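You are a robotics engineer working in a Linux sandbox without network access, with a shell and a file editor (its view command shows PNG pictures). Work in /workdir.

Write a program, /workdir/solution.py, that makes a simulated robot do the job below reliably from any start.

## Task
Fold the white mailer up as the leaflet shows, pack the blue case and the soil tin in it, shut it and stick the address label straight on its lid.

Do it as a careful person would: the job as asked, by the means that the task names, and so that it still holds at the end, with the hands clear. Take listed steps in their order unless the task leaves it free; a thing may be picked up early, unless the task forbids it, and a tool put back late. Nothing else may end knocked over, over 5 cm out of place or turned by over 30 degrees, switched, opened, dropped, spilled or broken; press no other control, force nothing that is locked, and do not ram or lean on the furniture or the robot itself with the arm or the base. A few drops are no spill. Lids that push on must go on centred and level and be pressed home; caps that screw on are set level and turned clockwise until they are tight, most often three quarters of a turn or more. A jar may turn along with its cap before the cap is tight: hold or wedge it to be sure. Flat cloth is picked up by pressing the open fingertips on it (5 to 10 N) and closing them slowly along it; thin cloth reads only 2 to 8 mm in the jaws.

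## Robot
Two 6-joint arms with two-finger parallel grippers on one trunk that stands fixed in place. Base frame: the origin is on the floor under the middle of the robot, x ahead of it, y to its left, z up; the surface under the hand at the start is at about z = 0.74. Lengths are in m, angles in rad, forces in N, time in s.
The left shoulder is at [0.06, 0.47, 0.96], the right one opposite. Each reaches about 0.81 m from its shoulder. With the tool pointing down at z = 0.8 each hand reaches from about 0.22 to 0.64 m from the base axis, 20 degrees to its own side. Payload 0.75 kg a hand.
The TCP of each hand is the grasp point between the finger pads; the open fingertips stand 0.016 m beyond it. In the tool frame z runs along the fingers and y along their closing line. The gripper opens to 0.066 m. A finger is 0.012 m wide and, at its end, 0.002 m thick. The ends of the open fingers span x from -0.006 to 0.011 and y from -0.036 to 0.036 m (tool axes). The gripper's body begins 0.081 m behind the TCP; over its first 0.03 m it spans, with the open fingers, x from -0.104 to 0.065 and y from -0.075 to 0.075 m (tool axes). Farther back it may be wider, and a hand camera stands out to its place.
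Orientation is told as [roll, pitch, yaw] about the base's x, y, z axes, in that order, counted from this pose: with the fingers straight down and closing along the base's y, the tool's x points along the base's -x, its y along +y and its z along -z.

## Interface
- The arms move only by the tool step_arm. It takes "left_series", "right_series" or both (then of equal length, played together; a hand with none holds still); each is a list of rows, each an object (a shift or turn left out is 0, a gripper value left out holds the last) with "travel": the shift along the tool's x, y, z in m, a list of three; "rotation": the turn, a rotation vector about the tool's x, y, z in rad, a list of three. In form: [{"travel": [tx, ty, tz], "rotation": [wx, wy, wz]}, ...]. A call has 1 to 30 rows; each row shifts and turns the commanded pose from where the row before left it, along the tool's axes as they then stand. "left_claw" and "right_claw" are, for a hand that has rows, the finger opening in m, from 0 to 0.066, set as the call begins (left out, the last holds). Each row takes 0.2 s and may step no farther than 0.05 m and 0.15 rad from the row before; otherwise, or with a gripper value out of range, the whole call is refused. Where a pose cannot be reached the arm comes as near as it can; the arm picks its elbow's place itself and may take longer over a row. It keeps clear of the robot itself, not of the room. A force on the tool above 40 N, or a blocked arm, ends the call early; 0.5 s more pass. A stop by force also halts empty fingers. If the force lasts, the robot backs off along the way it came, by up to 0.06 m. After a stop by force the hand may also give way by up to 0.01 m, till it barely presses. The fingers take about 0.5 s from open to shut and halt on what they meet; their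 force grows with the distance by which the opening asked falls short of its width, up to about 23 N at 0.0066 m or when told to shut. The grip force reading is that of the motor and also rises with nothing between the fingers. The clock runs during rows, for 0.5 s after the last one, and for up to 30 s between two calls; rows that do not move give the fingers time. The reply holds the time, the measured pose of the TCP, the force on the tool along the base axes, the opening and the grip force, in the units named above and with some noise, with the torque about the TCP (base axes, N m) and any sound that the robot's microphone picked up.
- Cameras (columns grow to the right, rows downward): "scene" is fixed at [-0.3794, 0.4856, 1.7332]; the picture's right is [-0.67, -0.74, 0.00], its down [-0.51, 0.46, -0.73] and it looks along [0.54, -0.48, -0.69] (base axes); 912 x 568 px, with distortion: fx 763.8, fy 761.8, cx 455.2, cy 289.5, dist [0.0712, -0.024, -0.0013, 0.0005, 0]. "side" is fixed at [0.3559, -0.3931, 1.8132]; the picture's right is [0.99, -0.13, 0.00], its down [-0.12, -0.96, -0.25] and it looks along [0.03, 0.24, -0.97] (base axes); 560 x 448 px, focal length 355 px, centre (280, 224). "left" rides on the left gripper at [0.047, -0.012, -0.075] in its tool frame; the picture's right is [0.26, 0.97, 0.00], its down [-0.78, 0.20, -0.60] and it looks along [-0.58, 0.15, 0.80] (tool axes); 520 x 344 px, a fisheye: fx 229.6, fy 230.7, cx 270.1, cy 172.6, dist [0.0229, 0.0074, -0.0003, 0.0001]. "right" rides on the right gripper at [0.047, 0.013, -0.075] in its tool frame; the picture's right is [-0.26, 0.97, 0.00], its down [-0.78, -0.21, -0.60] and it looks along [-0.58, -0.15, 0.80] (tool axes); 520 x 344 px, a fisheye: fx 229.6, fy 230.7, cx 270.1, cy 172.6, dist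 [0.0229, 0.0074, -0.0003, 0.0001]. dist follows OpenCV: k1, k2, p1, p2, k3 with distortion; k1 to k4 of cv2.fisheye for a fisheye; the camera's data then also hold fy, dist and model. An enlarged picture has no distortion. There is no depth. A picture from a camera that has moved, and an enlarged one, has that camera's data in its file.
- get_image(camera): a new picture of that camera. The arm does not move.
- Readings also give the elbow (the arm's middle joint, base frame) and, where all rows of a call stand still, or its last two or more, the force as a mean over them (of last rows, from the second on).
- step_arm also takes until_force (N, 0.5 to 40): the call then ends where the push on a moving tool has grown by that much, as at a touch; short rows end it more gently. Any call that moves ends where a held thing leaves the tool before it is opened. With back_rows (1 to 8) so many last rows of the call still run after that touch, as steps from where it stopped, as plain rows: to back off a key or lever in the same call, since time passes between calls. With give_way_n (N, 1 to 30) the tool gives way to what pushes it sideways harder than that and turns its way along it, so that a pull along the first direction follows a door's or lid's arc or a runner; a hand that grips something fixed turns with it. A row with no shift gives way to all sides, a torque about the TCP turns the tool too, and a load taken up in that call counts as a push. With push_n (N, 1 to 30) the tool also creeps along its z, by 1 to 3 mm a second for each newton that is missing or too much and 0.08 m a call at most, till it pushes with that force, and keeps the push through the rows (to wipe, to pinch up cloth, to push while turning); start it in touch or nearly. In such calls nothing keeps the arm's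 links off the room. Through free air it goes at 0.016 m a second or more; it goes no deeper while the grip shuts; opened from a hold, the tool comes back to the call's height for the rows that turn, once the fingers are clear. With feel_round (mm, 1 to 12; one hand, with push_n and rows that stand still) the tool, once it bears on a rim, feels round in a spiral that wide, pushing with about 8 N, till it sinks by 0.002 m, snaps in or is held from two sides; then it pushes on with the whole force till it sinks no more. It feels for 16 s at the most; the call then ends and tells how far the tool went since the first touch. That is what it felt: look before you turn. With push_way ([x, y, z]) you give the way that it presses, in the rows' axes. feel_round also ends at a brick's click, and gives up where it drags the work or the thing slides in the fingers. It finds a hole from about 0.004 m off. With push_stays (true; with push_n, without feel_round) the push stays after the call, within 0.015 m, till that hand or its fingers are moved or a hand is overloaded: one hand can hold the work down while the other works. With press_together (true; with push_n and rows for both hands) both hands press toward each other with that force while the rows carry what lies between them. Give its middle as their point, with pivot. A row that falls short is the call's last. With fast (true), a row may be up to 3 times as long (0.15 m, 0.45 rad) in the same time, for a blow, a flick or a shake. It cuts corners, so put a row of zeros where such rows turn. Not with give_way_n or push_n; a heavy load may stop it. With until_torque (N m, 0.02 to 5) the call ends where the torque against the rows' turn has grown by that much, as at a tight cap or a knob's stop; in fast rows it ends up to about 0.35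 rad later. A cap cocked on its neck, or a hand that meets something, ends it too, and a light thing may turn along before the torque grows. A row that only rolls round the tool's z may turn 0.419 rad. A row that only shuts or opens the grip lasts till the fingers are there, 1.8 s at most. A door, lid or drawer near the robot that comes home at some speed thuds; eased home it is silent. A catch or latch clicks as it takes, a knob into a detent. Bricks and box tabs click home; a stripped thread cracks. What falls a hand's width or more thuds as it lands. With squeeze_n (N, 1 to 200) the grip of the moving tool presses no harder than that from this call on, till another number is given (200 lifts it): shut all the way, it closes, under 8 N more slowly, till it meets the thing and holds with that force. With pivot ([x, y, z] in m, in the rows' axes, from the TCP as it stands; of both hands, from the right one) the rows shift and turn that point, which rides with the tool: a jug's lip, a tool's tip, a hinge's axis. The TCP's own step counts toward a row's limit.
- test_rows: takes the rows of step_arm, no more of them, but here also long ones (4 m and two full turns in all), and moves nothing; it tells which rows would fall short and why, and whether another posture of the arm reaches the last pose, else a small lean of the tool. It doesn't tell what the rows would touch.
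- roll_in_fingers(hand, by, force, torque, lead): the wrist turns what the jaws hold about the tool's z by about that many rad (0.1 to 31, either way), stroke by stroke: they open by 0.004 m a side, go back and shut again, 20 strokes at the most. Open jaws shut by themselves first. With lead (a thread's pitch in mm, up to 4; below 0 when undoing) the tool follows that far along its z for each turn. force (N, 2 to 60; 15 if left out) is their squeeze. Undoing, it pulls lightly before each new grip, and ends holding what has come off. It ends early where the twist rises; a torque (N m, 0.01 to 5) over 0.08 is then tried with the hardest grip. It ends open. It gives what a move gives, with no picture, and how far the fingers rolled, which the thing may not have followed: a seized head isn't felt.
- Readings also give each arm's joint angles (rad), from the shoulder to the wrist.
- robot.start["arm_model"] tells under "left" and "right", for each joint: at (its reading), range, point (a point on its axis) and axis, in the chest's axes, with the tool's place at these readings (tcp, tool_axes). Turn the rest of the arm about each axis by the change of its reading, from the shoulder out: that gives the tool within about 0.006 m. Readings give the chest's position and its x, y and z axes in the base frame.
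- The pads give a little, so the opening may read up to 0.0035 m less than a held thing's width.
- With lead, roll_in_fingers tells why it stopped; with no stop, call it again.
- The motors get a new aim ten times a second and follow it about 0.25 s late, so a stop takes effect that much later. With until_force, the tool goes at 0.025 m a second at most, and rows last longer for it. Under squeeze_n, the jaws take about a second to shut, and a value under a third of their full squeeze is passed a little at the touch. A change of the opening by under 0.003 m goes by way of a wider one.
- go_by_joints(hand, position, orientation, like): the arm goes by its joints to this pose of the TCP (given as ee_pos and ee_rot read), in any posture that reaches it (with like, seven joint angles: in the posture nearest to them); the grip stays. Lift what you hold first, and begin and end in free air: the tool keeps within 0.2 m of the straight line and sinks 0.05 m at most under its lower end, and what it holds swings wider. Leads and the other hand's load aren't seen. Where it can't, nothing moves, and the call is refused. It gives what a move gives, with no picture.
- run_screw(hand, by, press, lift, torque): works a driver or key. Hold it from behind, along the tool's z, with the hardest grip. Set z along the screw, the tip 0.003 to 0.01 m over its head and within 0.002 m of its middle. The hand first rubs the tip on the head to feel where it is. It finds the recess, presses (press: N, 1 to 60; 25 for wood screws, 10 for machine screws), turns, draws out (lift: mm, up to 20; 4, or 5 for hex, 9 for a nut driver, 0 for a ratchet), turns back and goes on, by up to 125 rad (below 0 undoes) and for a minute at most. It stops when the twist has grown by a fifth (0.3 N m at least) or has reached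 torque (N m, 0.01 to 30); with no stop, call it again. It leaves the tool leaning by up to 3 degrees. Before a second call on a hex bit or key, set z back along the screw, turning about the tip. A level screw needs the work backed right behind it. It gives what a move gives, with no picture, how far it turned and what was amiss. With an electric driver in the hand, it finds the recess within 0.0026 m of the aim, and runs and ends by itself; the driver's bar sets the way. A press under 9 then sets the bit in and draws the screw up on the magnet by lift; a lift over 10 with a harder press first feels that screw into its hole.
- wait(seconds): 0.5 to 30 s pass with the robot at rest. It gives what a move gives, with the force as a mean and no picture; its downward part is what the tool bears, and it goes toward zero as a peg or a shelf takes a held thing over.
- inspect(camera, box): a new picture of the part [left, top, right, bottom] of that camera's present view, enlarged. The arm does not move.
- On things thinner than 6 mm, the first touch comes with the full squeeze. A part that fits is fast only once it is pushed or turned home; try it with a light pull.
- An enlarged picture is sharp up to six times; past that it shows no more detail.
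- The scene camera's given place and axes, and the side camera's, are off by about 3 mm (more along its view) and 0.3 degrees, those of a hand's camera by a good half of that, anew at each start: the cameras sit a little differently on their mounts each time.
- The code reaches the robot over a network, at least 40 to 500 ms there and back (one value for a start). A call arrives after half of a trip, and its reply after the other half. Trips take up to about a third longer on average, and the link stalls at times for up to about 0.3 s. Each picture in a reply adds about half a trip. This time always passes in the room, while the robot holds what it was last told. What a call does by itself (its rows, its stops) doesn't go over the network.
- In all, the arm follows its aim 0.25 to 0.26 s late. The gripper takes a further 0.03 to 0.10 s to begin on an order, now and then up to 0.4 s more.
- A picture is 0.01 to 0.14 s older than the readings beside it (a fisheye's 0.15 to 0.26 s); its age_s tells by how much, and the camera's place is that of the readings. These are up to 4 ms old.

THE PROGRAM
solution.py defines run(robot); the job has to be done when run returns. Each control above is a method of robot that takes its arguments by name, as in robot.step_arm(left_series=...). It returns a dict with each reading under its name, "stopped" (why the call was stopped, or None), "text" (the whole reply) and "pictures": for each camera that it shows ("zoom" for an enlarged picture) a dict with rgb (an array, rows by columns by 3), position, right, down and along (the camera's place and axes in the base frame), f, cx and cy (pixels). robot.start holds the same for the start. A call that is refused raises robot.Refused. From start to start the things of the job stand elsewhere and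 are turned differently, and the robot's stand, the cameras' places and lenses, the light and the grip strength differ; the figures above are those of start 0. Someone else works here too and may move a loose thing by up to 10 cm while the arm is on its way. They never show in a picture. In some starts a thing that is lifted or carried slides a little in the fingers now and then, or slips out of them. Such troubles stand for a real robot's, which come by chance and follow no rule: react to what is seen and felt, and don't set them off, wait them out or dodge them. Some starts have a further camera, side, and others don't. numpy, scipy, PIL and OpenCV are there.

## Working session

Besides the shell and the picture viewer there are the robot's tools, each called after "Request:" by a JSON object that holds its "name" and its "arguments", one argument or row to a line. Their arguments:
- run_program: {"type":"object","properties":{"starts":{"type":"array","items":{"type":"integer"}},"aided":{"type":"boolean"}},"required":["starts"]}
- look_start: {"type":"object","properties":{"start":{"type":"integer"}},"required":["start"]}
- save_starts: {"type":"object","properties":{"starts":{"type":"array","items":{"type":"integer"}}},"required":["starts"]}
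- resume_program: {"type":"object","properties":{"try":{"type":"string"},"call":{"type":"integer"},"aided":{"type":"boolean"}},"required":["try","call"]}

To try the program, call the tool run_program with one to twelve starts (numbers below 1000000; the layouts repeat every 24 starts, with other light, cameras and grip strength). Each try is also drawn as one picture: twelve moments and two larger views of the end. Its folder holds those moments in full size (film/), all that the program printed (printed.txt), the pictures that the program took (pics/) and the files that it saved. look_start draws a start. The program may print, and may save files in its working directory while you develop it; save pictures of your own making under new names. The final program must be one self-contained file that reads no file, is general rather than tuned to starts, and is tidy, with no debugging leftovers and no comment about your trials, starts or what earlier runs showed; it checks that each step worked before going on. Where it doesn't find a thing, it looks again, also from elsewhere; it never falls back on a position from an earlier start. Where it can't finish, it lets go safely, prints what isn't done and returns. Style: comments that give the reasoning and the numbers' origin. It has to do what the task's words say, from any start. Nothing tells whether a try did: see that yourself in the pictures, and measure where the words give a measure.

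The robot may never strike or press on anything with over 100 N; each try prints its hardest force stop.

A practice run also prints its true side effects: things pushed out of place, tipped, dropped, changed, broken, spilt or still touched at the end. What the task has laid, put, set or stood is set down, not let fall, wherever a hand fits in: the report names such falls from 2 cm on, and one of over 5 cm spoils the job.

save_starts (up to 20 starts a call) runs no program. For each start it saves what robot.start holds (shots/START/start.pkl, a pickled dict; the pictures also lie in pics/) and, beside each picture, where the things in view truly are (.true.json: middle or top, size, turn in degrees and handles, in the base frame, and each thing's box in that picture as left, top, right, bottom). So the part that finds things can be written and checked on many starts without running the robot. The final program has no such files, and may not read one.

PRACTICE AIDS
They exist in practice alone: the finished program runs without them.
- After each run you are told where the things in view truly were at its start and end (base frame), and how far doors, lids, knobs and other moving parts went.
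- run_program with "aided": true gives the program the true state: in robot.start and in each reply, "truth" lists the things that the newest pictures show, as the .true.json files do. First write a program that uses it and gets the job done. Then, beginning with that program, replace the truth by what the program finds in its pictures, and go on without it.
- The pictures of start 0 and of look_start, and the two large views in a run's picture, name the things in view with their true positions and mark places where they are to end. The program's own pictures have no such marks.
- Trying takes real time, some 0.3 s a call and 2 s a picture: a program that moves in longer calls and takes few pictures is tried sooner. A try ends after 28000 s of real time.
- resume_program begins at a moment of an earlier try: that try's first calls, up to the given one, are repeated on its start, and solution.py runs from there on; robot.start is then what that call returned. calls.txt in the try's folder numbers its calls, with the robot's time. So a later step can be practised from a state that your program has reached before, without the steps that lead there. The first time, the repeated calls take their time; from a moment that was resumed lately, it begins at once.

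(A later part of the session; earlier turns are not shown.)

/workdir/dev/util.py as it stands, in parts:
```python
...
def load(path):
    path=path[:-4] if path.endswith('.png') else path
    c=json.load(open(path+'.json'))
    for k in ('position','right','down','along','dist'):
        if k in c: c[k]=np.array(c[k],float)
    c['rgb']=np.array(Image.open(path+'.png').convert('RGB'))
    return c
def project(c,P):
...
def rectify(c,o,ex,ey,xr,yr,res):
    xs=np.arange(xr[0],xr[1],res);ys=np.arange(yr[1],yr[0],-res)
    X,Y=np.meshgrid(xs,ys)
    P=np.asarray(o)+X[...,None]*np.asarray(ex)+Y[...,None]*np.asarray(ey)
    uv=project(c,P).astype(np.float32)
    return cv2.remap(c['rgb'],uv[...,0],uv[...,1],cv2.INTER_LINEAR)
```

```bash
cd /workdir; ls runs/005_start14/pics | tr '\n' ' '; cat > /tmp/a.py <<'EOF'
import sys; sys.path.insert(0,'dev')
from util import *
c=load('runs/003_start4/pics/006_zoom')
a=np.radians(-87.9); ex=[np.cos(a),np.sin(a),0]; ey=[-np.sin(a),np.cos(a),0]
im=rectify(c,[0.388,0.128,0.743],ex,ey,(-0.23,0.23),(-0.13,0.30),0.00033333)
for x in range(-220,230,20):
    u=int((x+230)*3); cv2.line(im,(u,0),(u,im.shape[0]),(255,0,0) if x else (0,0,255),1) if x%100==0 else None; cv2.putText(im,str(x),(u-12,12),0,0.4,(255,255,0))
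for y in range(-120,300,20):
    v=int((300-y)*3); cv2.line(im,(0,v),(im.shape[1],v),(255,0,0) if y else (0,0,255),1) if y%100==0 else None; cv2.putText(im,str(y),(0,v+4),0,0.4,(255,255,0))
Image.fromarray(im).save('/tmp/r.png')
EOF
python3 /tmp/a.py
```

```text
000_left.json 000_left.png 000_right.json 000_right.png 000_scene.json 000_scene.png 000_side.json 000_side.png 002_side.json 002_side.png 003_scene.json 003_scene.png 004_zoom.json 004_zoom.png 005_zoom.json 005_zoom.png 006_zoom.json 006_zoom.png 007_zoom.json 007_zoom.png 008_zoom.json 008_zoom.png 009_zoom.json 009_zoom.png 
```

View /tmp/r.png

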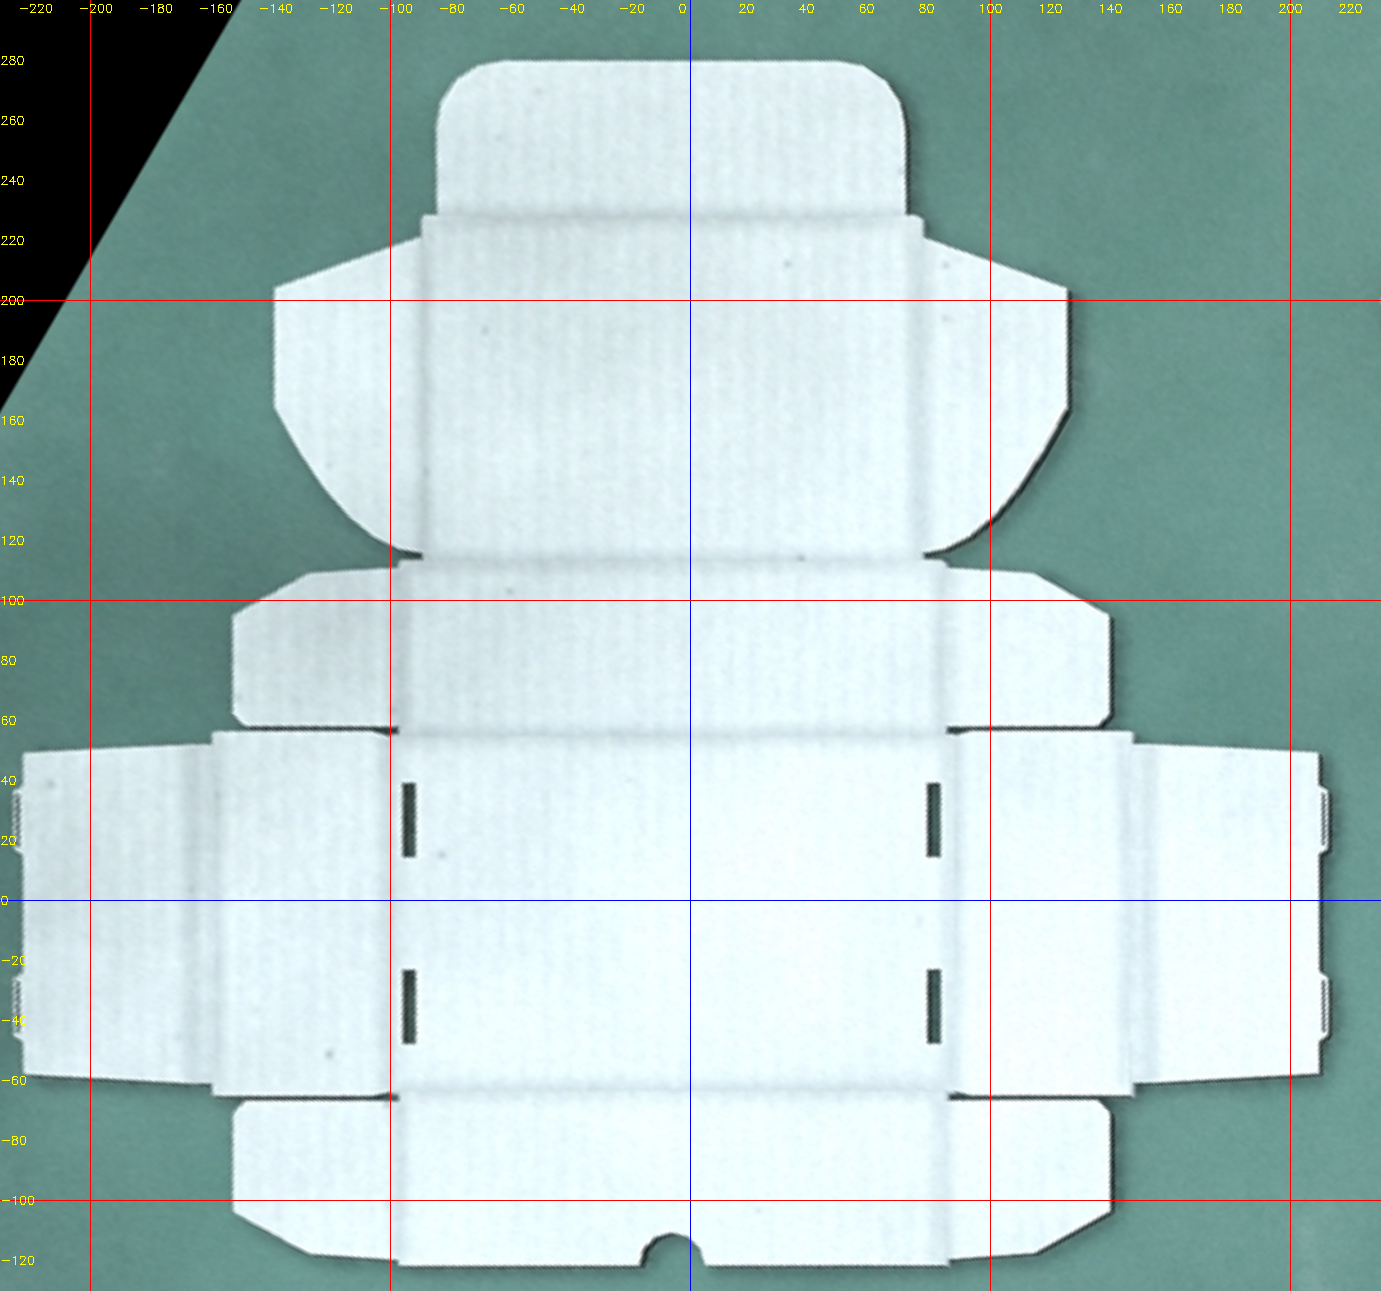

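```bash
cd /workdir
cat > dev/lib0.py <<'EOF'
import numpy as np, pickle, time
from scipy.spatial.transform import Rotation as Rot
R0=np.diag([-1.,1,-1])
def rpy2R(r): return Rot.from_euler('xyz',r).as_matrix()@R0
def R2rpy(R): return Rot.from_matrix(R@R0).as_euler('xyz')
def rv(R): return Rot.from_matrix(R).as_rotvec()
def expm(w): return Rot.from_rotvec(w).as_matrix()
def tool(az,tilt,spin=0):
    """tool leaning `tilt` deg toward azimuth az; spin 0: closing axis level, camera (+x) on the underside/back"""
    d=np.radians
    return expm([0,0,d(az)])@expm([0,-d(tilt),0])@R0@expm([0,0,d(spin)])
class Bot:
    def __init__(s,robot):
        s.r=robot; s.last=robot.start; s.cmd={h:s.meas(h) for h in('left','right')}
    def meas(s,h): return np.array(s.last[h+'_ee_pos']),rpy2R(s.last[h+'_ee_rot'])
    def rows(s,h,poses):
        p,R=s.cmd[h]; out=[]
        for q,Q in poses:
            out.append({'travel':(R.T@(q-p)).tolist(),'rotation':rv(R.T@Q).tolist()}); p,R=np.array(q),Q
        return out
    def play(s,paths,claw={},**kw):
        n=max(len(v) for v in paths.values())
        for i in range(0,n,30):
            a=dict(kw)
            for h,v in paths.items():
                v=(v+[v[-1]]*(n-len(v)))[i:i+30]
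                a[h+'_series']=s.rows(h,v); s.cmd[h]=v[-1]
                if h in claw: a[h+'_claw']=claw[h]
            s.last=s.r.step_arm(**a)
            if s.last['stopped']:
                print('STOP',s.last['stopped'])
                for h in paths: s.cmd[h]=s.meas(h)
                break
        return s.last
    def go(s,step=0.03,rstep=0.14,claw={},hold=0,kw={},**t):
        t={h:(np.array(v[0],float),v[1] if v[1] is not None else s.cmd[h][1]) for h,v in t.items()}
        n=max(max(np.linalg.norm(q-s.cmd[h][0])/step,np.linalg.norm(rv(s.cmd[h][1].T@Q))/rstep) for h,(q,Q) in t.items())
        n=max(1,int(np.ceil(n))); paths={}
        for h,(q,Q) in t.items():
            p,R=s.cmd[h]; w=rv(R.T@Q)
            paths[h]=[(p+(q-p)*k/n,R@expm(w*k/n)) for k in range(1,n+1)]+[(q,Q)]*hold
        return s.play(paths,claw,**kw)
    def err(s,h):
        p,R=s.meas(h); q,Q=s.cmd[h]
        return np.round((p-q)*1e3,1),np.round(np.degrees(rv(R@Q.T)),1)
    def show(s,tag=''):
        for h in('left','right'):
            print(tag,h[0],'p',np.round(s.meas(h)[0]*1e3,1),'err',*s.err(h),'F',s.last[h+'_wrist_force'],'gap',s.last[h+'_finger_gap'])
EOF
cat > solution.py <<'EOF'
import sys; sys.path.insert(0,'/workdir/dev')
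from lib0 import *
def run(robot):
    t0=time.time()
    b=Bot(robot); log=[]
    rng=np.random.default_rng(0)
    for h,o,sg in(('left','right',1),('right','left',-1)):
        b.go(**{o:([0.3,-sg*0.4,1.05],tool(sg*20,0))})
        for k in range(14):
            az=-sg*rng.uniform(30,110); tilt=rng.uniform(0,45); spin=[0,0,90,-90,180][k%5] if k>9 else rng.uniform(-30,30)
            if k==0: az,tilt,spin=-sg*60,0,0
            if abs(spin)>100: spin=sg*60
            p=[rng.uniform(.28,.42),sg*rng.uniform(0.0,.15),rng.uniform(.80,.90)]
            b.go(**{h:(p,tool(az,tilt,spin))},hold=2)
            r=robot.get_image(camera=h)
            print(h,k,np.round([az,tilt,spin]),*b.err(h),b.last[h+'_wrist_force'],b.last[h+'_joint angles'])
            log.append(dict(h=h,cmd=b.cmd[h],last=b.last,img=r))
    pickle.dump((robot.start,log),open('log.pkl','wb'))
    print(time.time()-t0, b.last['t'])
EOF
```

```text
(no output)
```

Request:
{"name": "run_program", "arguments": {
  "starts": [14]
}}

```text
start 14: the program ran to its end; ended at 81 s after 58 calls; force stops 0; side effects: none; picture: runs/006_start14/film.png
truly, at the start (base frame, m): white mailer middle [0.324, 0.005, 0.741], turned -89.0 degrees; blue case middle [0.468, -0.297, 0.757], turned 19.0 degrees; white mailer inside top [0.328, 0.005, 0.743], turned -89.0 degrees; soil tin middle [0.494, -0.37, 0.757], turned 19.0 degrees; address label middle [0.312, 0.359, 0.815], turned -76.0 degrees; white mailer left outer wall middle [0.322, 0.127, 0.741], turned to -0.0 degrees (shut 90.0, open 0.0); white mailer left back ear middle [0.409, 0.122, 0.741], turned to 0.0 degrees (shut 90.0, open 0.0); white mailer back wall middle [0.412, 0.006, 0.741], turned to -0.0 degrees (shut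 90.0, open 0.0); white mailer left wall top middle [0.322, 0.16, 0.741], turned to 0.0 degrees (shut 90.0, open 0.0); white mailer left front ear middle [0.235, 0.12, 0.741], turned to -0.0 degrees (shut 90.0, open 0.0); white mailer front wall middle [0.236, 0.003, 0.741], turned to 0.0 degrees (shut 90.0, open 0.0); white mailer left inner wall middle [0.321, 0.191, 0.741], turned to 0.0 degrees (shut 90.0, open 0.0); white mailer left lid wing middle [0.498, 0.111, 0.741], turned to 0.0 degrees (shut 90.0, open 0.0); white mailer lid middle [0.498, 0.007, 0.741], turned to -0.0 degrees (shut 90.0, open 0.0); white mailer right outer wall middle [0.325, -0.118, 0.741], turned to -0.0 degrees (shut 90.0, open 0.0); white mailer right back ear middle [0.412, -0.11, 0.741], turned to 0.0 degrees (shut 90.0, open 0.0)
truly, at the end (base frame, m): white mailer middle [0.324, 0.005, 0.741], turned -89.0 degrees; blue case middle [0.468, -0.297, 0.757], turned 19.0 degrees; white mailer inside top [0.328, 0.005, 0.743], turned -89.0 degrees; soil tin middle [0.494, -0.37, 0.757], turned 19.0 degrees; address label middle [0.312, 0.359, 0.815], turned -76.0 degrees; white mailer right outer wall middle [0.325, -0.118, 0.741], turned to -0.0 degrees (shut 90.0, open 0.0); white mailer right wall top middle [0.326, -0.15, 0.741], turned to 0.0 degrees (shut 90.0, open 0.0); white mailer right inner wall middle [0.326, -0.182, 0.741], turned to 0.0 degrees (shut 90.0, open 0.0); white mailer right front ear middle [0.239, -0.113, 0.741], turned to -0.0 degrees (shut 90.0, open 0.0); white mailer right back ear middle [0.412, -0.11, 0.741], turned to 0.0 degrees (shut 90.0, open 0.0); white mailer front wall middle [0.236, 0.003, 0.741], turned to 0.0 degrees (shut 90.0, open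 0.0); white mailer left outer wall middle [0.322, 0.127, 0.741], turned to -0.0 degrees (shut 90.0, open 0.0); white mailer left wall top middle [0.322, 0.16, 0.741], turned to 0.0 degrees (shut 90.0, open 0.0); white mailer left back ear middle [0.409, 0.122, 0.741], turned to 0.0 degrees (shut 90.0, open 0.0); white mailer left inner wall middle [0.321, 0.191, 0.741], turned to 0.0 degrees (shut 90.0, open 0.0); white mailer back wall middle [0.412, 0.006, 0.741], turned to -0.0 degrees (shut 90.0, open 0.0)
truly, parts that move: white mailer left outer wall turns from 90 (shut) to 0 (open) degrees: -0 at the start, -0 to -0 on the way, -0 at the end; white mailer left back ear turns from 90 (shut) to 0 (open) degrees: 0 at the start, 0 to 0 on the way, 0 at the end; white mailer back wall turns from 90 (shut) to 0 (open) degrees: -0 at the start, -0 to -0 on the way, -0 at the end; white mailer left wall top turns from 90 (shut) to 0 (open) degrees: 0 at the start, 0 to 0 on the way, 0 at the end; white mailer left front ear turns from 90 (shut) to 0 (open) degrees: -0 at the start, -0 to -0 on the way, -0 at the end; white mailer front wall turns from 90 (shut) to 0 (open) degrees: 0 at the start, 0 to 0 on the way, 0 at the end; white mailer left inner wall turns from 90 (shut) to 0 (open) degrees: 0 at the start, 0 to 0 on the way, 0 at the end; white mailer left lid wing turns from 90 (shut) to 0 (open) degrees: 0 at the start, 0 to 0 on the way, 0 at the end

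left 8 [-37.  37.  17.] [ 3.7 -1.2  0. ] [0.3 0.1 0. ] [3.0, -2.9, -1.1] [1.033, 0.346, 0.0, 2.255, -1.847, 0.246, 1.871]
left 9 [-57.   7.  -3.] [-2.1 -0.8  2.3] [ 0.2 -0.  -0.1] [-2.4, 3.8, 1.1] [0.922, 0.771, 0.0, 1.237, 0.005, 1.018, -0.024]
left 10 [-62.   9.   0.] [ 3.6  1.  -2.7] [0.4 0.1 0.5] [2.1, -3.3, -1.0] [1.012, 0.438, 0.0, 1.785, 0.01, 0.77, -0.075]
left 11 [-84.   9.   0.] [-1.8 -0.3  3.3] [ 0.4  0.2 -0.1] [-3.5, 3.4, -0.2] [0.838, 0.749, 0.0, 1.264, 0.105, 1.011, -0.677]
left 12 [-80.  42.  90.] [ 10.4 -17.4  -6.8] [ 3.1  6.4 11.1] [2.7, -2.4, -0.7] [0.71, 0.312, 0.0, 2.107, 1.154, 0.393, -3.054]
left 13 [-64.  28. -90.] [-69.5 -12.9  -4.5] [-29.8  88.1 148.8] [-1.0, -0.2, -1.3] [0.707, 0.311, 0.0, 2.105, 1.096, 0.412, -3.06]
right 0 [60  0  0] [ 2.4 -2.2  2.1] [-0.4 -0.2 -0.5] [-2.2, -3.7, -0.1] [0.887, 0.684, 0.0, 1.155, -0.005, 1.306, -0.152]
right 1 [ 87.  42. -23.] [ 0.3  0.5 -5.7] [-0.5  0.3  0.3] [3.6, 1.5, 0.0] [0.562, 0.286, 0.0, 1.969, 1.009, 0.696, -2.105]
right 2 [31. 39. 29.] [ 0.3 -3.8  0.3] [-0.5  0.1 -0.2] [-1.9, -3.9, 0.5] [0.995, 0.48, 0.0, 1.597, -0.59, 0.522, 1.391]
right 3 [101.  37.  -1.] [-2.6 -0.3 -5.2] [-0.6  0.9  0.1] [0.3, 0.5, -1.3] [0.702, 0.239, 0.0, 2.016, 0.867, 0.766, -1.693]
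right 4 [51. 24. -3.] [ 3.8 -4.7 -0.1] [-0.2 -0.2  0.1] [-2.0, -3.5, 0.6] [0.92, 0.614, 0.0, 1.354, -0.021, 0.754, -0.028]
right 5 [79.  1. 13.] [ 4.4 -2.2 -6.2] [-0.8  0.2 -0.1] [2.5, 3.1, -1.1] [1.0, 0.398, 0.0, 1.772, 0.003, 0.967, -0.154]
right 6 [104.   3.  20.] [ 3.7 -5.6  1.3] [-0.5 -0.3 -0.5] [-1.1, -2.9, 0.1] [1.045, 0.536, 0.0, 1.534, 0.031, 1.04, -0.426]
right 7 [107.  25. -14.] [ 0.5  0.5 -3.7] [-0.3  0.2  0.2] [1.5, 2.5, -1.4] [0.742, 0.394, 0.0, 1.97, 0.646, 0.693, -1.874]
right 8 [40. 13.  5.] [ 1.6 -2.9  2. ] [-0.3 -0.2  0. ] [-1.7, -2.1, -0.3] [0.878, 0.368, 0.0, 1.789, -0.066, 0.764, 0.311]
right 9 [53. 19. 19.] [ 0.6 -0.5 -3.3] [-0.6  0.3 -0.3] [1.9, 3.5, -0.8] [0.798, 0.358, 0.0, 1.927, 0.068, 0.548, 0.155]
right 10 [74. 27.  0.] [ 1.9 -4.4  1. ] [-0.4  0.3 -0.5] [-2.8, -2.8, 0.3] [0.848, 0.606, 0.0, 1.496, 0.321, 0.646, -0.656]
right 11 [103.   2.   0.] [ 2.5 -2.5  1.4] [-0.1  0.3 -0.7] [-2.3, -1.8, -0.7] [0.864, 0.674, 0.0, 1.147, 0.03, 1.307, -0.927]
right 12 [31. 16. 90.] [ 3.3 -3.  -5.1] [-0.9 -0.   0.4] [1.5, 2.2, -0.9] [1.075, 0.384, 0.0, 1.922, -0.265, 0.614, 2.299]
right 13 [ 86.  42. -90.] [3.1 2.3 2.3] [ 0.3 -0.5  0.2] [1.8, 0.6, 0.3] [0.731, 0.375, 0.0, 2.262, 1.726, 0.496, 2.337]
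162.673481464386 81.2
```

```bash
cd /workdir; cat $(ls -d runs/* | tail -1)/printed.txt
```

```text
left 0 [-60   0   0] [ 3.2  1.2 -2.5] [0.2 0.1 0.6] [0.6, -2.6, -0.4] [0.995, 0.312, 0.0, 1.74, -0.002, 1.094, -0.042]
left 1 [-79.  33.   3.] [-3.8 -2.   3.2] [-0.1  0.4 -0.2] [-2.3, 1.3, 1.1] [0.639, 0.525, 0.0, 1.861, 0.906, 0.485, -1.541]
left 2 [-99.   2.  14.] [-1.3  4.  -6.4] [0.7 0.7 0.2] [-0.2, 1.2, -2.0] [0.934, 0.382, 0.0, 1.785, 0.024, 0.974, -1.038]
left 3 [-54.  19. -28.] [ 3.4  0.7 -2.7] [ 0.3 -0.1  0.1] [1.9, -2.8, -0.7] [1.002, 0.271, 0.0, 1.951, -0.04, 0.592, 0.585]
left 4 [-79.  17.  30.] [-4.   0.2  2.2] [-0.1  0.2 -0.2] [-2.7, 2.9, 0.8] [0.733, 0.494, 0.0, 1.553, 0.243, 0.867, -1.311]
left 5 [-85.  18. -22.] [ 3.3 -0.2  7.9] [-0.8 -0.5 -0.3] [0.7, -0.2, 0.5] [0.803, 0.532, 0.0, 1.599, 0.279, 0.777, -0.485]
left 6 [-69.  40.  26.] [ 2.7  0.1 -1.2] [0.  0.1 0.2] [1.8, -2.5, -2.0] [0.864, 0.361, 0.0, 2.11, 1.567, 0.213, -2.281]
left 7 [-78.  15.  -7.] [-4.8 -0.4  1.7] [ 0.1  0.  -0.7] [-2.8, 3.1, 0.1] [0.864, 0.642, 0.0, 1.297, 0.152, 0.979, -0.461]
left 8 [-37.  37.  17.] [ 3.7 -1.2  0. ] [0.3 0.1 0. ] [3.0, -2.9, -1.1] [1.033, 0.346, 0.0, 2.255, -1.847, 0.246, 1.871]
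left 9 [-57.   7.  -3.] [-2.1 -0.8  2.3] [ 0.2 -0.  -0.1] [-2.4, 3.8, 1.1] [0.922, 0.771, 0.0, 1.237, 0.005, 1.018, -0.024]
left 10 [-62.   9.   0.] [ 3.6  1.  -2.7] [0.4 0.1 0.5] [2.1, -3.3, -1.0] [1.012, 0.438, 0.0, 1.785, 0.01, 0.77, -0.075]
left 11 [-84.   9.   0.] [-1.8 -0.3  3.3] [ 0.4  0.2 -0.1] [-3.5, 3.4, -0.2] [0.838, 0.749, 0.0, 1.264, 0.105, 1.011, -0.677]
left 12 [-80.  42.  90.] [ 10.4 -17.4  -6.8] [ 3.1  6.4 11.1] [2.7, -2.4, -0.7] [0.71, 0.312, 0.0, 2.107, 1.154, 0.393, -3.054]
left 13 [-64.  28. -90.] [-69.5 -12.9  -4.5] [-29.8  88.1 148.8] [-1.0, -0.2, -1.3] [0.707, 0.311, 0.0, 2.105, 1.096, 0.412, -3.06]
right 0 [60  0  0] [ 2.4 -2.2  2.1] [-0.4 -0.2 -0.5] [-2.2, -3.7, -0.1] [0.887, 0.684, 0.0, 1.155, -0.005, 1.306, -0.152]
right 1 [ 87.  42. -23.] [ 0.3  0.5 -5.7] [-0.5  0.3  0.3] [3.6, 1.5, 0.0] [0.562, 0.286, 0.0, 1.969, 1.009, 0.696, -2.105]
right 2 [31. 39. 29.] [ 0.3 -3.8  0.3] [-0.5  0.1 -0.2] [-1.9, -3.9, 0.5] [0.995, 0.48, 0.0, 1.597, -0.59, 0.522, 1.391]
right 3 [101.  37.  -1.] [-2.6 -0.3 -5.2] [-0.6  0.9  0.1] [0.3, 0.5, -1.3] [0.702, 0.239, 0.0, 2.016, 0.867, 0.766, -1.693]
right 4 [51. 24. -3.] [ 3.8 -4.7 -0.1] [-0.2 -0.2  0.1] [-2.0, -3.5, 0.6] [0.92, 0.614, 0.0, 1.354, -0.021, 0.754, -0.028]
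right 5 [79.  1. 13.] [ 4.4 -2.2 -6.2] [-0.8  0.2 -0.1] [2.5, 3.1, -1.1] [1.0, 0.398, 0.0, 1.772, 0.003, 0.967, -0.154]
right 6 [104.   3.  20.] [ 3.7 -5.6  1.3] [-0.5 -0.3 -0.5] [-1.1, -2.9, 0.1] [1.045, 0.536, 0.0, 1.534, 0.031, 1.04, -0.426]
right 7 [107.  25. -14.] [ 0.5  0.5 -3.7] [-0.3  0.2  0.2] [1.5, 2.5, -1.4] [0.742, 0.394, 0.0, 1.97, 0.646, 0.693, -1.874]
right 8 [40. 13.  5.] [ 1.6 -2.9  2. ] [-0.3 -0.2  0. ] [-1.7, -2.1, -0.3] [0.878, 0.368, 0.0, 1.789, -0.066, 0.764, 0.311]
right 9 [53. 19. 19.] [ 0.6 -0.5 -3.3] [-0.6  0.3 -0.3] [1.9, 3.5, -0.8] [0.798, 0.358, 0.0, 1.927, 0.068, 0.548, 0.155]
right 10 [74. 27.  0.] [ 1.9 -4.4  1. ] [-0.4  0.3 -0.5] [-2.8, -2.8, 0.3] [0.848, 0.606, 0.0, 1.496, 0.321, 0.646, -0.656]
right 11 [103.   2.   0.] [ 2.5 -2.5  1.4] [-0.1  0.3 -0.7] [-2.3, -1.8, -0.7] [0.864, 0.674, 0.0, 1.147, 0.03, 1.307, -0.927]
right 12 [31. 16. 90.] [ 3.3 -3.  -5.1] [-0.9 -0.   0.4] [1.5, 2.2, -0.9] [1.075, 0.384, 0.0, 1.922, -0.265, 0.614, 2.299]
right 13 [ 86.  42. -90.] [3.1 2.3 2.3] [ 0.3 -0.5  0.2] [1.8, 0.6, 0.3] [0.731, 0.375, 0.0, 2.262, 1.726, 0.496, 2.337]
162.673481464386 81.2
```

```bash
cd /workdir; cat > dev/fit0.py <<'EOF'
import sys; sys.path.insert(0,'/workdir/dev')
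from util import *
from lib0 import *
from scipy.optimize import least_squares
from scipy.ndimage import map_coordinates
HALF=[(0,284.5),(56.5,284.5),(65,282.8),(72,278),(76.8,271),(78.5,262.5),(78.5,233),(83.5,233),(83.5,225.5),(132.5,208.5),(132.5,168.5),(127,159),(121,149),(114,140),(107,132),(99,126),(92,122),(83.5,120),None,
 (91.5,115.3),(121,113.5),(146.3,99.3),(146.3,66),None,(153.3,60.8),(153.3,57),(216,53.8),(216,43),None,(216,19),(216,-19),None,(216,-43),(216,-53.8),(153.3,-57),(153.3,-60.8),None,
 (146.3,-66),(146.3,-99.3),(121,-113.5),(91.5,-115.3),None,(91.5,-117.3),(11,-117.3)]
def samples(step=6):
    P=[];N=[]
    for sg in(1,-1):
        for a,b in zip(HALF,HALF[1:]):
            if a is None or b is None: continue
            a=np.array(a,float);b=np.array(b,float);L=np.linalg.norm(b-a)
            if L<7: continue
            t=(b-a)/L;n=np.array([-t[1],t[0]]);k=max(1,int(L/step))
            for i in range(k):
                q=a+(b-a)*(i+.5)/k;P.append([sg*q[0],q[1],0]);N.append([sg*n[0],n[1],0])
    return np.array(P)/1e3,np.array(N,float)
def moved(c,x):
    d=dict(c);Q=expm(x[3:]);d['position']=c['position']+x[:3]
    for k in('right','down','along'): d[k]=Q@c[k]
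    return d
def fitcam(c,o,yaw,draw=None):
    P,N=samples();Rz=expm([0,0,yaw]);P=P@Rz.T+o;N=N@Rz.T
    rgb=c['rgb'].astype(np.float32);W=cv2.GaussianBlur(rgb[...,0],(0,0),.7)
    x=np.zeros(6)
    for rng in(25,14,8,4,3):
        d=moved(c,x);u=project(d,P);n=project(d,P+N*1e-3)-u
        T=np.c_[-N[:,1],N[:,0],N[:,2]];t=project(d,P+T*1e-3)-u;t/=np.linalg.norm(t,axis=1)[:,None]
        m=np.c_[t[:,1],-t[:,0]];m*=np.sign((m*n).sum(1))[:,None]
        s=np.arange(-rng-4,rng+4.01,.25);q=u[:,None]+s[None,:,None]*m[:,None]
        prof=map_coordinates(W,[q[...,1],q[...,0]],order=1,cval=np.nan)
        g=prof[:,:-8]-prof[:,8:];g=np.nan_to_num(g);g[:,:12]=0;g[:,-12:]=0
        i=g.argmax(1);e=u+s[i+4][:,None]*m;out=e+4*m
        col=np.stack([map_coordinates(rgb[...,k],[out[:,1],out[:,0]],order=1) for k in range(3)],1)
        ok=(g.max(1)>25)&(col[:,1]>col[:,0]*1.08)&(col[:,1]>45)&((P-d['position'])@d['along']>0.01)
        f=lambda x:((project(moved(c,x),P[ok])-e[ok])*m[ok]).sum(1)
        r=least_squares(lambda x:np.r_[f(x),x[:3]/.03,x[3:]/.15],x,loss='cauchy',f_scale=max(.5,rng/6),x_scale=[.01]*3+[.03]*3);x=r.x
    res=f(x)
    if draw:
        im=cv2.resize(c['rgb'],None,fx=2,fy=2)
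        for a in project(c,P): cv2.circle(im,tuple((a*2+.5).astype(int).tolist()),1,(0,0,255),-1)
        for a,k in zip(project(moved(c,x),P),ok): cv2.circle(im,tuple((a*2+.5).astype(int).tolist()),2,(255,0,0) if k else (255,255,0),-1)
        Image.fromarray(im).save(draw)
    return x,ok.sum(),np.median(abs(res))
if __name__=='__main__':
    st,log=pickle.load(open(sys.argv[1],'rb'));o=[float(sys.argv[2]),float(sys.argv[3]),.743];yaw=np.radians(float(sys.argv[4]))
    out=[]
    for k,e in enumerate(log):
        h=e['h'];c=e['img']['pictures'][h]
        x,n,r=fitcam(c,o,yaw,f'/tmp/f{k}.png')
        p=np.array(e['img'][h+'_ee_pos'] if h+'_ee_pos' in e['img'] else e['last'][h+'_ee_pos'])
        dt=x[:3]+(expm(x[3:])-np.eye(3))@(p-c['position'])
        R=rpy2R(e['last'][h+'_ee_rot'])
        print(k,h,n,round(r,2),'dTCP',np.round(dt*1e3,1),'drot',np.round(np.degrees(x[3:]),1),'in tool',np.round(R.T@dt*1e3,1),np.round(np.degrees(R.T@x[3:]),1))
        out.append((h,e['last'][h+'_joint angles'],p,R,dt,x[3:],n,r))
    pickle.dump((st['arm_model'],out),open(sys.argv[1].replace('log','fit'),'wb'))
EOF
python3 dev/fit0.py runs/006_start14/log.pkl .324 .005 -89.2; python3 -c "
from PIL import Image
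W=Image.new('RGB',(2080,1376))
for i,k in enumerate([0,1,15,27]): W.paste(Image.open(f'/tmp/f{k}.png'),((i%2)*1040,(i//2)*688))
W.resize((1560,1032)).save('/tmp/m.png')"
```

```text
0 left 123 0.23 dTCP [ 3.8  1.9 -0.5] drot [ 3.  -2.1 -5.1] in tool [-0.3  4.2  0.5] [-3.4  1.5  5.1]
1 left 101 0.22 dTCP [-7.6 -5.4 -4.8] drot [ 2.  -2.  -6.3] in tool [-0.9 -8.5  6.2] [1.5 1.5 6.5]
2 left 125 0.23 dTCP [ 2.5  1.8 -1. ] drot [ 2.9 -1.8 -5.4] in tool [2.6 1.6 0.9] [-0.4  3.4  5.4]
3 left 128 0.24 dTCP [ 1.1 -1.5 -1.6] drot [ 3.5 -2.4 -5.4] in tool [-1.1 -0.5  2.1] [-2.5  0.3  6.4]
4 left 126 0.24 dTCP [-1.6  0.1 -4. ] drot [ 3.3 -2.  -5.2] in tool [ 0.6 -2.1  3.7] [0.7 2.9 5.7]
5 left 94 0.23 dTCP [-1.9 -0.1 -4.2] drot [ 3.  -2.2 -5.5] in tool [ 2.  -1.3  3.9] [-1.5  2.4  6. ]
6 left 104 0.11 dTCP [ -8.4 -10.8  -2.5] drot [ 1.  -2.6 -6.1] in tool [-8.5 -8.9  6.4] [ 1.6 -0.8  6.5]
7 left 95 0.22 dTCP [-0.9 -0.3 -3.7] drot [ 3.4 -2.5 -4.6] in tool [ 1.  -0.8  3.6] [-2.1  2.6  5.3]
8 left 104 0.23 dTCP [  3.2 -10.    2.2] drot [ 2.4 -4.3 -5.1] in tool [-9.6 -3.3  3.4] [-1.1 -1.8  6.7]
9 left 85 0.22 dTCP [ 0.5  0.5 -2.1] drot [ 3.3 -2.3 -5. ] in tool [0.4 0.7 2.1] [-3.2  1.4  5.4]
10 left 117 0.24 dTCP [ 1.2  0.2 -2.6] drot [ 3.  -2.3 -5.6] in tool [-0.   1.2  2.6] [-2.6  1.5  6.1]
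11 left 101 0.21 dTCP [-0.3  0.4 -3. ] drot [ 3.4 -2.1 -4.9] in tool [ 0.9 -0.3  2.9] [-1.6  3.1  5.2]
12 left 69 0.2 dTCP [-7.8 -5.6 -4.4] drot [ 1.4 -2.1 -6.7] in tool [-8.9 -1.2  5.7] [ 1.2 -2.   6.8]
13 left 62 0.02 dTCP [-8.2 -6.  -3. ] drot [ 1.6 -1.7 -6.5] in tool [-9.4  0.4  4.8] [ 1.4 -2.1  6.4]
14 right 92 0.22 dTCP [-1.1 -1.9  0.7] drot [ 2.4  2.2 -2.8] in tool [ 2.1 -0.  -0.7] [-3.1 -0.9  2.8]
15 right 111 0.23 dTCP [ 7.8 -2.6  5.1] drot [ 2.5  1.9 -3.5] in tool [ 1.5 -8.  -5.3] [ 1.7 -1.9  4. ]
16 right 93 0.21 dTCP [ 3.1 -6.6 -0.7] drot [ 2.5  2.4 -3.2] in tool [-2.6 -6.9  0.1] [-0.2  1.   4.6]
17 right 131 0.24 dTCP [ 6.2 -1.2  4.8] drot [ 2.2  2.2 -3.6] in tool [-0.9 -5.8 -5.4] [ 0.8 -2.7  3.8]
18 right 111 0.24 dTCP [ 0.9 -1.9  1.2] drot [ 2.1  2.3 -3.5] in tool [ 0.4 -1.9 -1.5] [-1.4 -0.3  4.4]
19 right 121 0.23 dTCP [-1.4 -0.8  0.1] drot [ 1.7  1.9 -3.7] in tool [ 1.3  1.  -0.1] [-2.4 -0.7  3.8]
20 right 128 0.22 dTCP [-1.  -1.8  0.5] drot [ 1.8  2.3 -3.4] in tool [ 1.9  0.8 -0.6] [-2.3 -1.6  3.5]
21 right 96 0.24 dTCP [ 4.9 -0.1  3. ] drot [ 1.8  1.9 -4. ] in tool [ 1.3 -4.4 -3.4] [ 1.1 -2.1  4.2]
22 right 109 0.2 dTCP [ 1.  -2.4 -0.1] drot [ 2.2  1.9 -3.7] in tool [ 0.5 -2.5 -0. ] [-2.   0.3  4.3]
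23 right 103 0.22 dTCP [ 3.  -3.2  0. ] drot [ 2.2  1.7 -4. ] in tool [-0.7 -4.3 -0.3] [-1.5 -0.3  4.6]
24 right 93 0.24 dTCP [ 3.7 -2.4  2.8] drot [ 2.2  2.3 -3.6] in tool [-0.1 -4.2 -3. ] [-1.  -1.5  4.5]
25 right 115 0.22 dTCP [-1.  -1.7  0.9] drot [ 2.3  2.2 -2.9] in tool [ 1.4  1.3 -0.9] [-1.6 -2.8  2.9]
26 right 64 0.19 dTCP [ 1.7 -3.3 -0.5] drot [ 1.4  2.1 -4.3] in tool [-3.7 -0.4  0.4] [1.1 1.  4.8]
27 right 63 0.02 dTCP [10.9 -3.1  3.1] drot [ 1.5  1.6 -4.2] in tool [11.1 -0.2 -3.8] [1.3 1.6 4.3]
```

View /tmp/m.png

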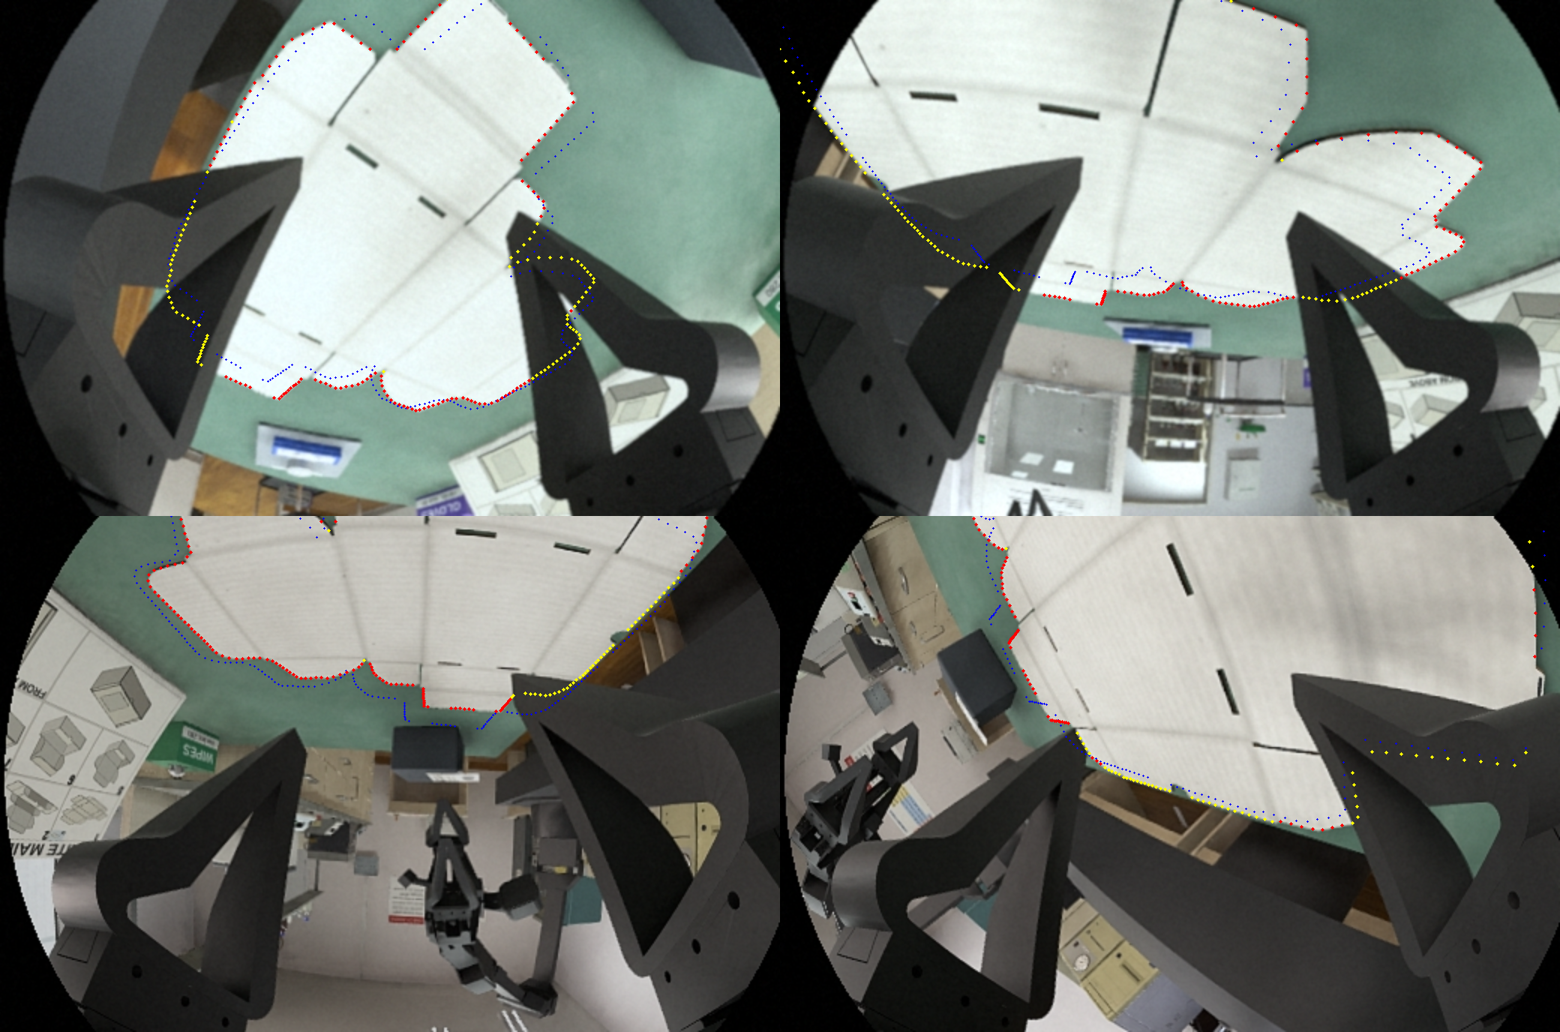

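```bash
cd /workdir; cat > dev/kin0.py <<'EOF'
import sys; sys.path.insert(0,'/workdir/dev')
from lib0 import *
from scipy.optimize import least_squares
J=[0,1,3,4,5,6]
def fk(m,q,full=False):
    R=np.eye(3);t=np.zeros(3);ax=[];pt=[]
    for j,qq in zip(J,q):
        a=np.array(m['axis'][j]);a/=np.linalg.norm(a);c=np.array(m['point'][j]);Q=expm(a*(qq-m['at'][j]))
        ax.append(R@a);pt.append(R@c+t+[0,0,.96])
        t=t+R@(c-Q@c);R=R@Q
    U,_,V=np.linalg.svd(np.array(m['tool_axes']).T)
    out=R@np.array(m['tcp'])+t+[0,0,.96],R@U@V
    return out+(np.array(ax),np.array(pt)) if full else out
if __name__=='__main__':
    M,out=pickle.load(open(sys.argv[1],'rb'))
    np.set_printoptions(suppress=True,linewidth=200)
    for h in('left','right'):
        D=[e for e in out if e[0]==h and e[6]>70];m=M[h]
        print('fk err',np.round([np.abs(fk(m,np.array(e[1])[J])[0]-e[2]).max()*1e3 for e in D],1))
        for mode in(0,1,2,3):
            def f(x):
                r=[]
                for _,q,p,R,dt,dw,n,_ in D:
                    q=np.array(q)[J];p0,R0_,ax,pt=fk(m,q,True)
                    d=x[:6].copy()
                    if mode>=2:
                        g=np.array([0,0,-1.]);com=[(pt[2],.6),(pt[4],.5),((p0+pt[4])/2,.8)]
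                        tq=np.array([sum(w*np.cross(c-pt[j],g)@ax[j] for c,w in com[max(0,min(j-1,2)):]) for j in range(6)])
                        d+=x[12:18]*tq
                    p1,R1=fk(m,q+d)
                    if mode>=1: p1=p1+R1@x[6:9];R1=R1@expm(x[9:12])
                    if mode>=3: p1=p1+x[18:21]
                    r.append(np.r_[(p1-p0-dt)*1e3,np.degrees(rv(R1@R0_.T)-dw)*3])
                return np.array(r)
            x=least_squares(lambda x:np.r_[f(x).ravel(),x[:6],x[6:9]*300,x[9:12]*200,x[12:18]*5,x[18:]*100],np.zeros(21)).x
            r=f(x);print(h,mode,'off',np.round(np.degrees(x[:6]),2),'tool',np.round(x[6:9]*1e3,1),np.round(np.degrees(x[9:12]),2),'sag',np.round(x[12:18],3),np.round(x[18:]*1e3,1),'rms',np.round(r.std(0)/[1,1,1,3,3,3],2))
        print(np.round(r/[1,1,1,3,3,3],1))
EOF
python3 dev/kin0.py runs/006_start14/fit.pkl
```

```text
fk err [0.3 0.3 0.6 0.4 0.5 0.2 0.5 0.5 0.4 0.6 0.7 0.6]
left 0 off [ 1.04  0.9  -1.23 -3.68  1.57 -2.31] tool [0. 0. 0.] [0. 0. 0.] sag [0. 0. 0. 0. 0. 0.] [0. 0. 0.] rms [0.46 0.72 0.42 0.11 0.1  0.18]
left 1 off [ 0.99  0.73 -1.07 -3.49  1.55 -2.5 ] tool [-0.5  0.1  0.8] [-0.27  0.15  0.  ] sag [0. 0. 0. 0. 0. 0.] [0. 0. 0.] rms [0.24 0.55 0.48 0.09 0.1  0.12]
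left 2 off [ 0.98  0.89 -0.72 -3.51  1.64 -2.5 ] tool [-0.3 -0.   0.8] [-0.27  0.15  0.  ] sag [-0.    -0.003 -0.023 -0.085 -0.004  0.   ] [0. 0. 0.] rms [0.31 0.42 0.31 0.09 0.09 0.12]
left 3 off [ 1.03  0.48 -0.49 -3.5   1.58 -2.47] tool [-0.  -0.3  0.9] [-0.31  0.08  0.  ] sag [ 0.    -0.    -0.012 -0.048 -0.018  0.   ] [ 1.8 -1.4 -0.2] rms [0.3  0.32 0.29 0.09 0.08 0.12]
[[-0.  -0.3 -0.3  0.   0.   0. ]
 [-0.2 -0.3  0.1  0.   0.2  0. ]
 [ 0.2 -0.  -0.3 -0.2 -0.1 -0.1]
 [-0.3 -0.1 -0.5 -0.1 -0.   0.1]
 [ 0.2 -0.  -0.1 -0.2 -0.1  0. ]
 [-0.2 -0.3 -0.   0.1  0.1  0. ]
 [-0.6  0.2  0.6  0.   0.  -0.3]
 [ 0.4  0.7  0.1 -0.   0.  -0.1]
 [-0.4 -0.3  0.   0.1  0.2  0.1]
 [ 0.4  0.1 -0.   0.   0.1  0.1]
 [ 0.1 -0.1  0.5  0.   0.1  0.1]
 [ 0.2  0.5 -0.  -0.2 -0.  -0.2]]
fk err [0.4 0.5 0.9 0.3 0.7 0.7 0.3 0.4 0.5 0.4 0.3 1.2]
right 0 off [-1.16 -0.34  0.47  3.25 -0.28  0.74] tool [0. 0. 0.] [0. 0. 0.] sag [0. 0. 0. 0. 0. 0.] [0. 0. 0.] rms [0.79 0.83 0.55 0.14 0.17 0.21]
right 1 off [-1.18 -0.42  0.34  3.13 -0.08  0.83] tool [0.8 0.4 1.3] [-0.1  -0.23  0.  ] sag [0. 0. 0. 0. 0. 0.] [0. 0. 0.] rms [0.84 0.64 0.52 0.14 0.1  0.15]
right 2 off [-1.18 -0.44  0.21  3.14 -0.07  0.82] tool [0.8 0.3 1.2] [-0.08 -0.22  0.  ] sag [-0.     0.     0.008  0.004 -0.046 -0.   ] [0. 0. 0.] rms [0.83 0.63 0.54 0.14 0.1  0.15]
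right 3 off [-0.65  0.02 -0.29  3.11  0.2   1.38] tool [0.  0.3 0.4] [ 0.03 -0.05  0.  ] sag [ 0.    -0.001 -0.011 -0.03  -0.022 -0.   ] [ 1.  -5.9 -2.2] rms [0.3  0.52 0.23 0.12 0.05 0.13]
[[-0.3  0.5  0.1 -0.2 -0.1 -0.1]
 [-0.1 -0.1  0.2 -0.   0.  -0. ]
 [ 0.2  0.3 -0.5  0.   0.  -0.1]
 [-0.1  0.5  0.1 -0.1 -0.  -0. ]
 [ 0.8 -1.3 -0.1  0.3  0.1  0.3]
 [ 0.2 -0.4 -0.1  0.   0.  -0. ]
 [-0.3  0.4  0.1 -0.1 -0.  -0.1]
 [ 0.1 -0.4 -0.2  0.  -0.  -0. ]
 [-0.3  0.1  0.   0.  -0.  -0. ]
 [-0.1  0.3  0.4 -0.   0.1 -0. ]
 [-0.1 -0.2 -0.   0.1 -0.   0.2]
 [-0.2  0.3  0.3 -0.1 -0.1  0.1]]
```

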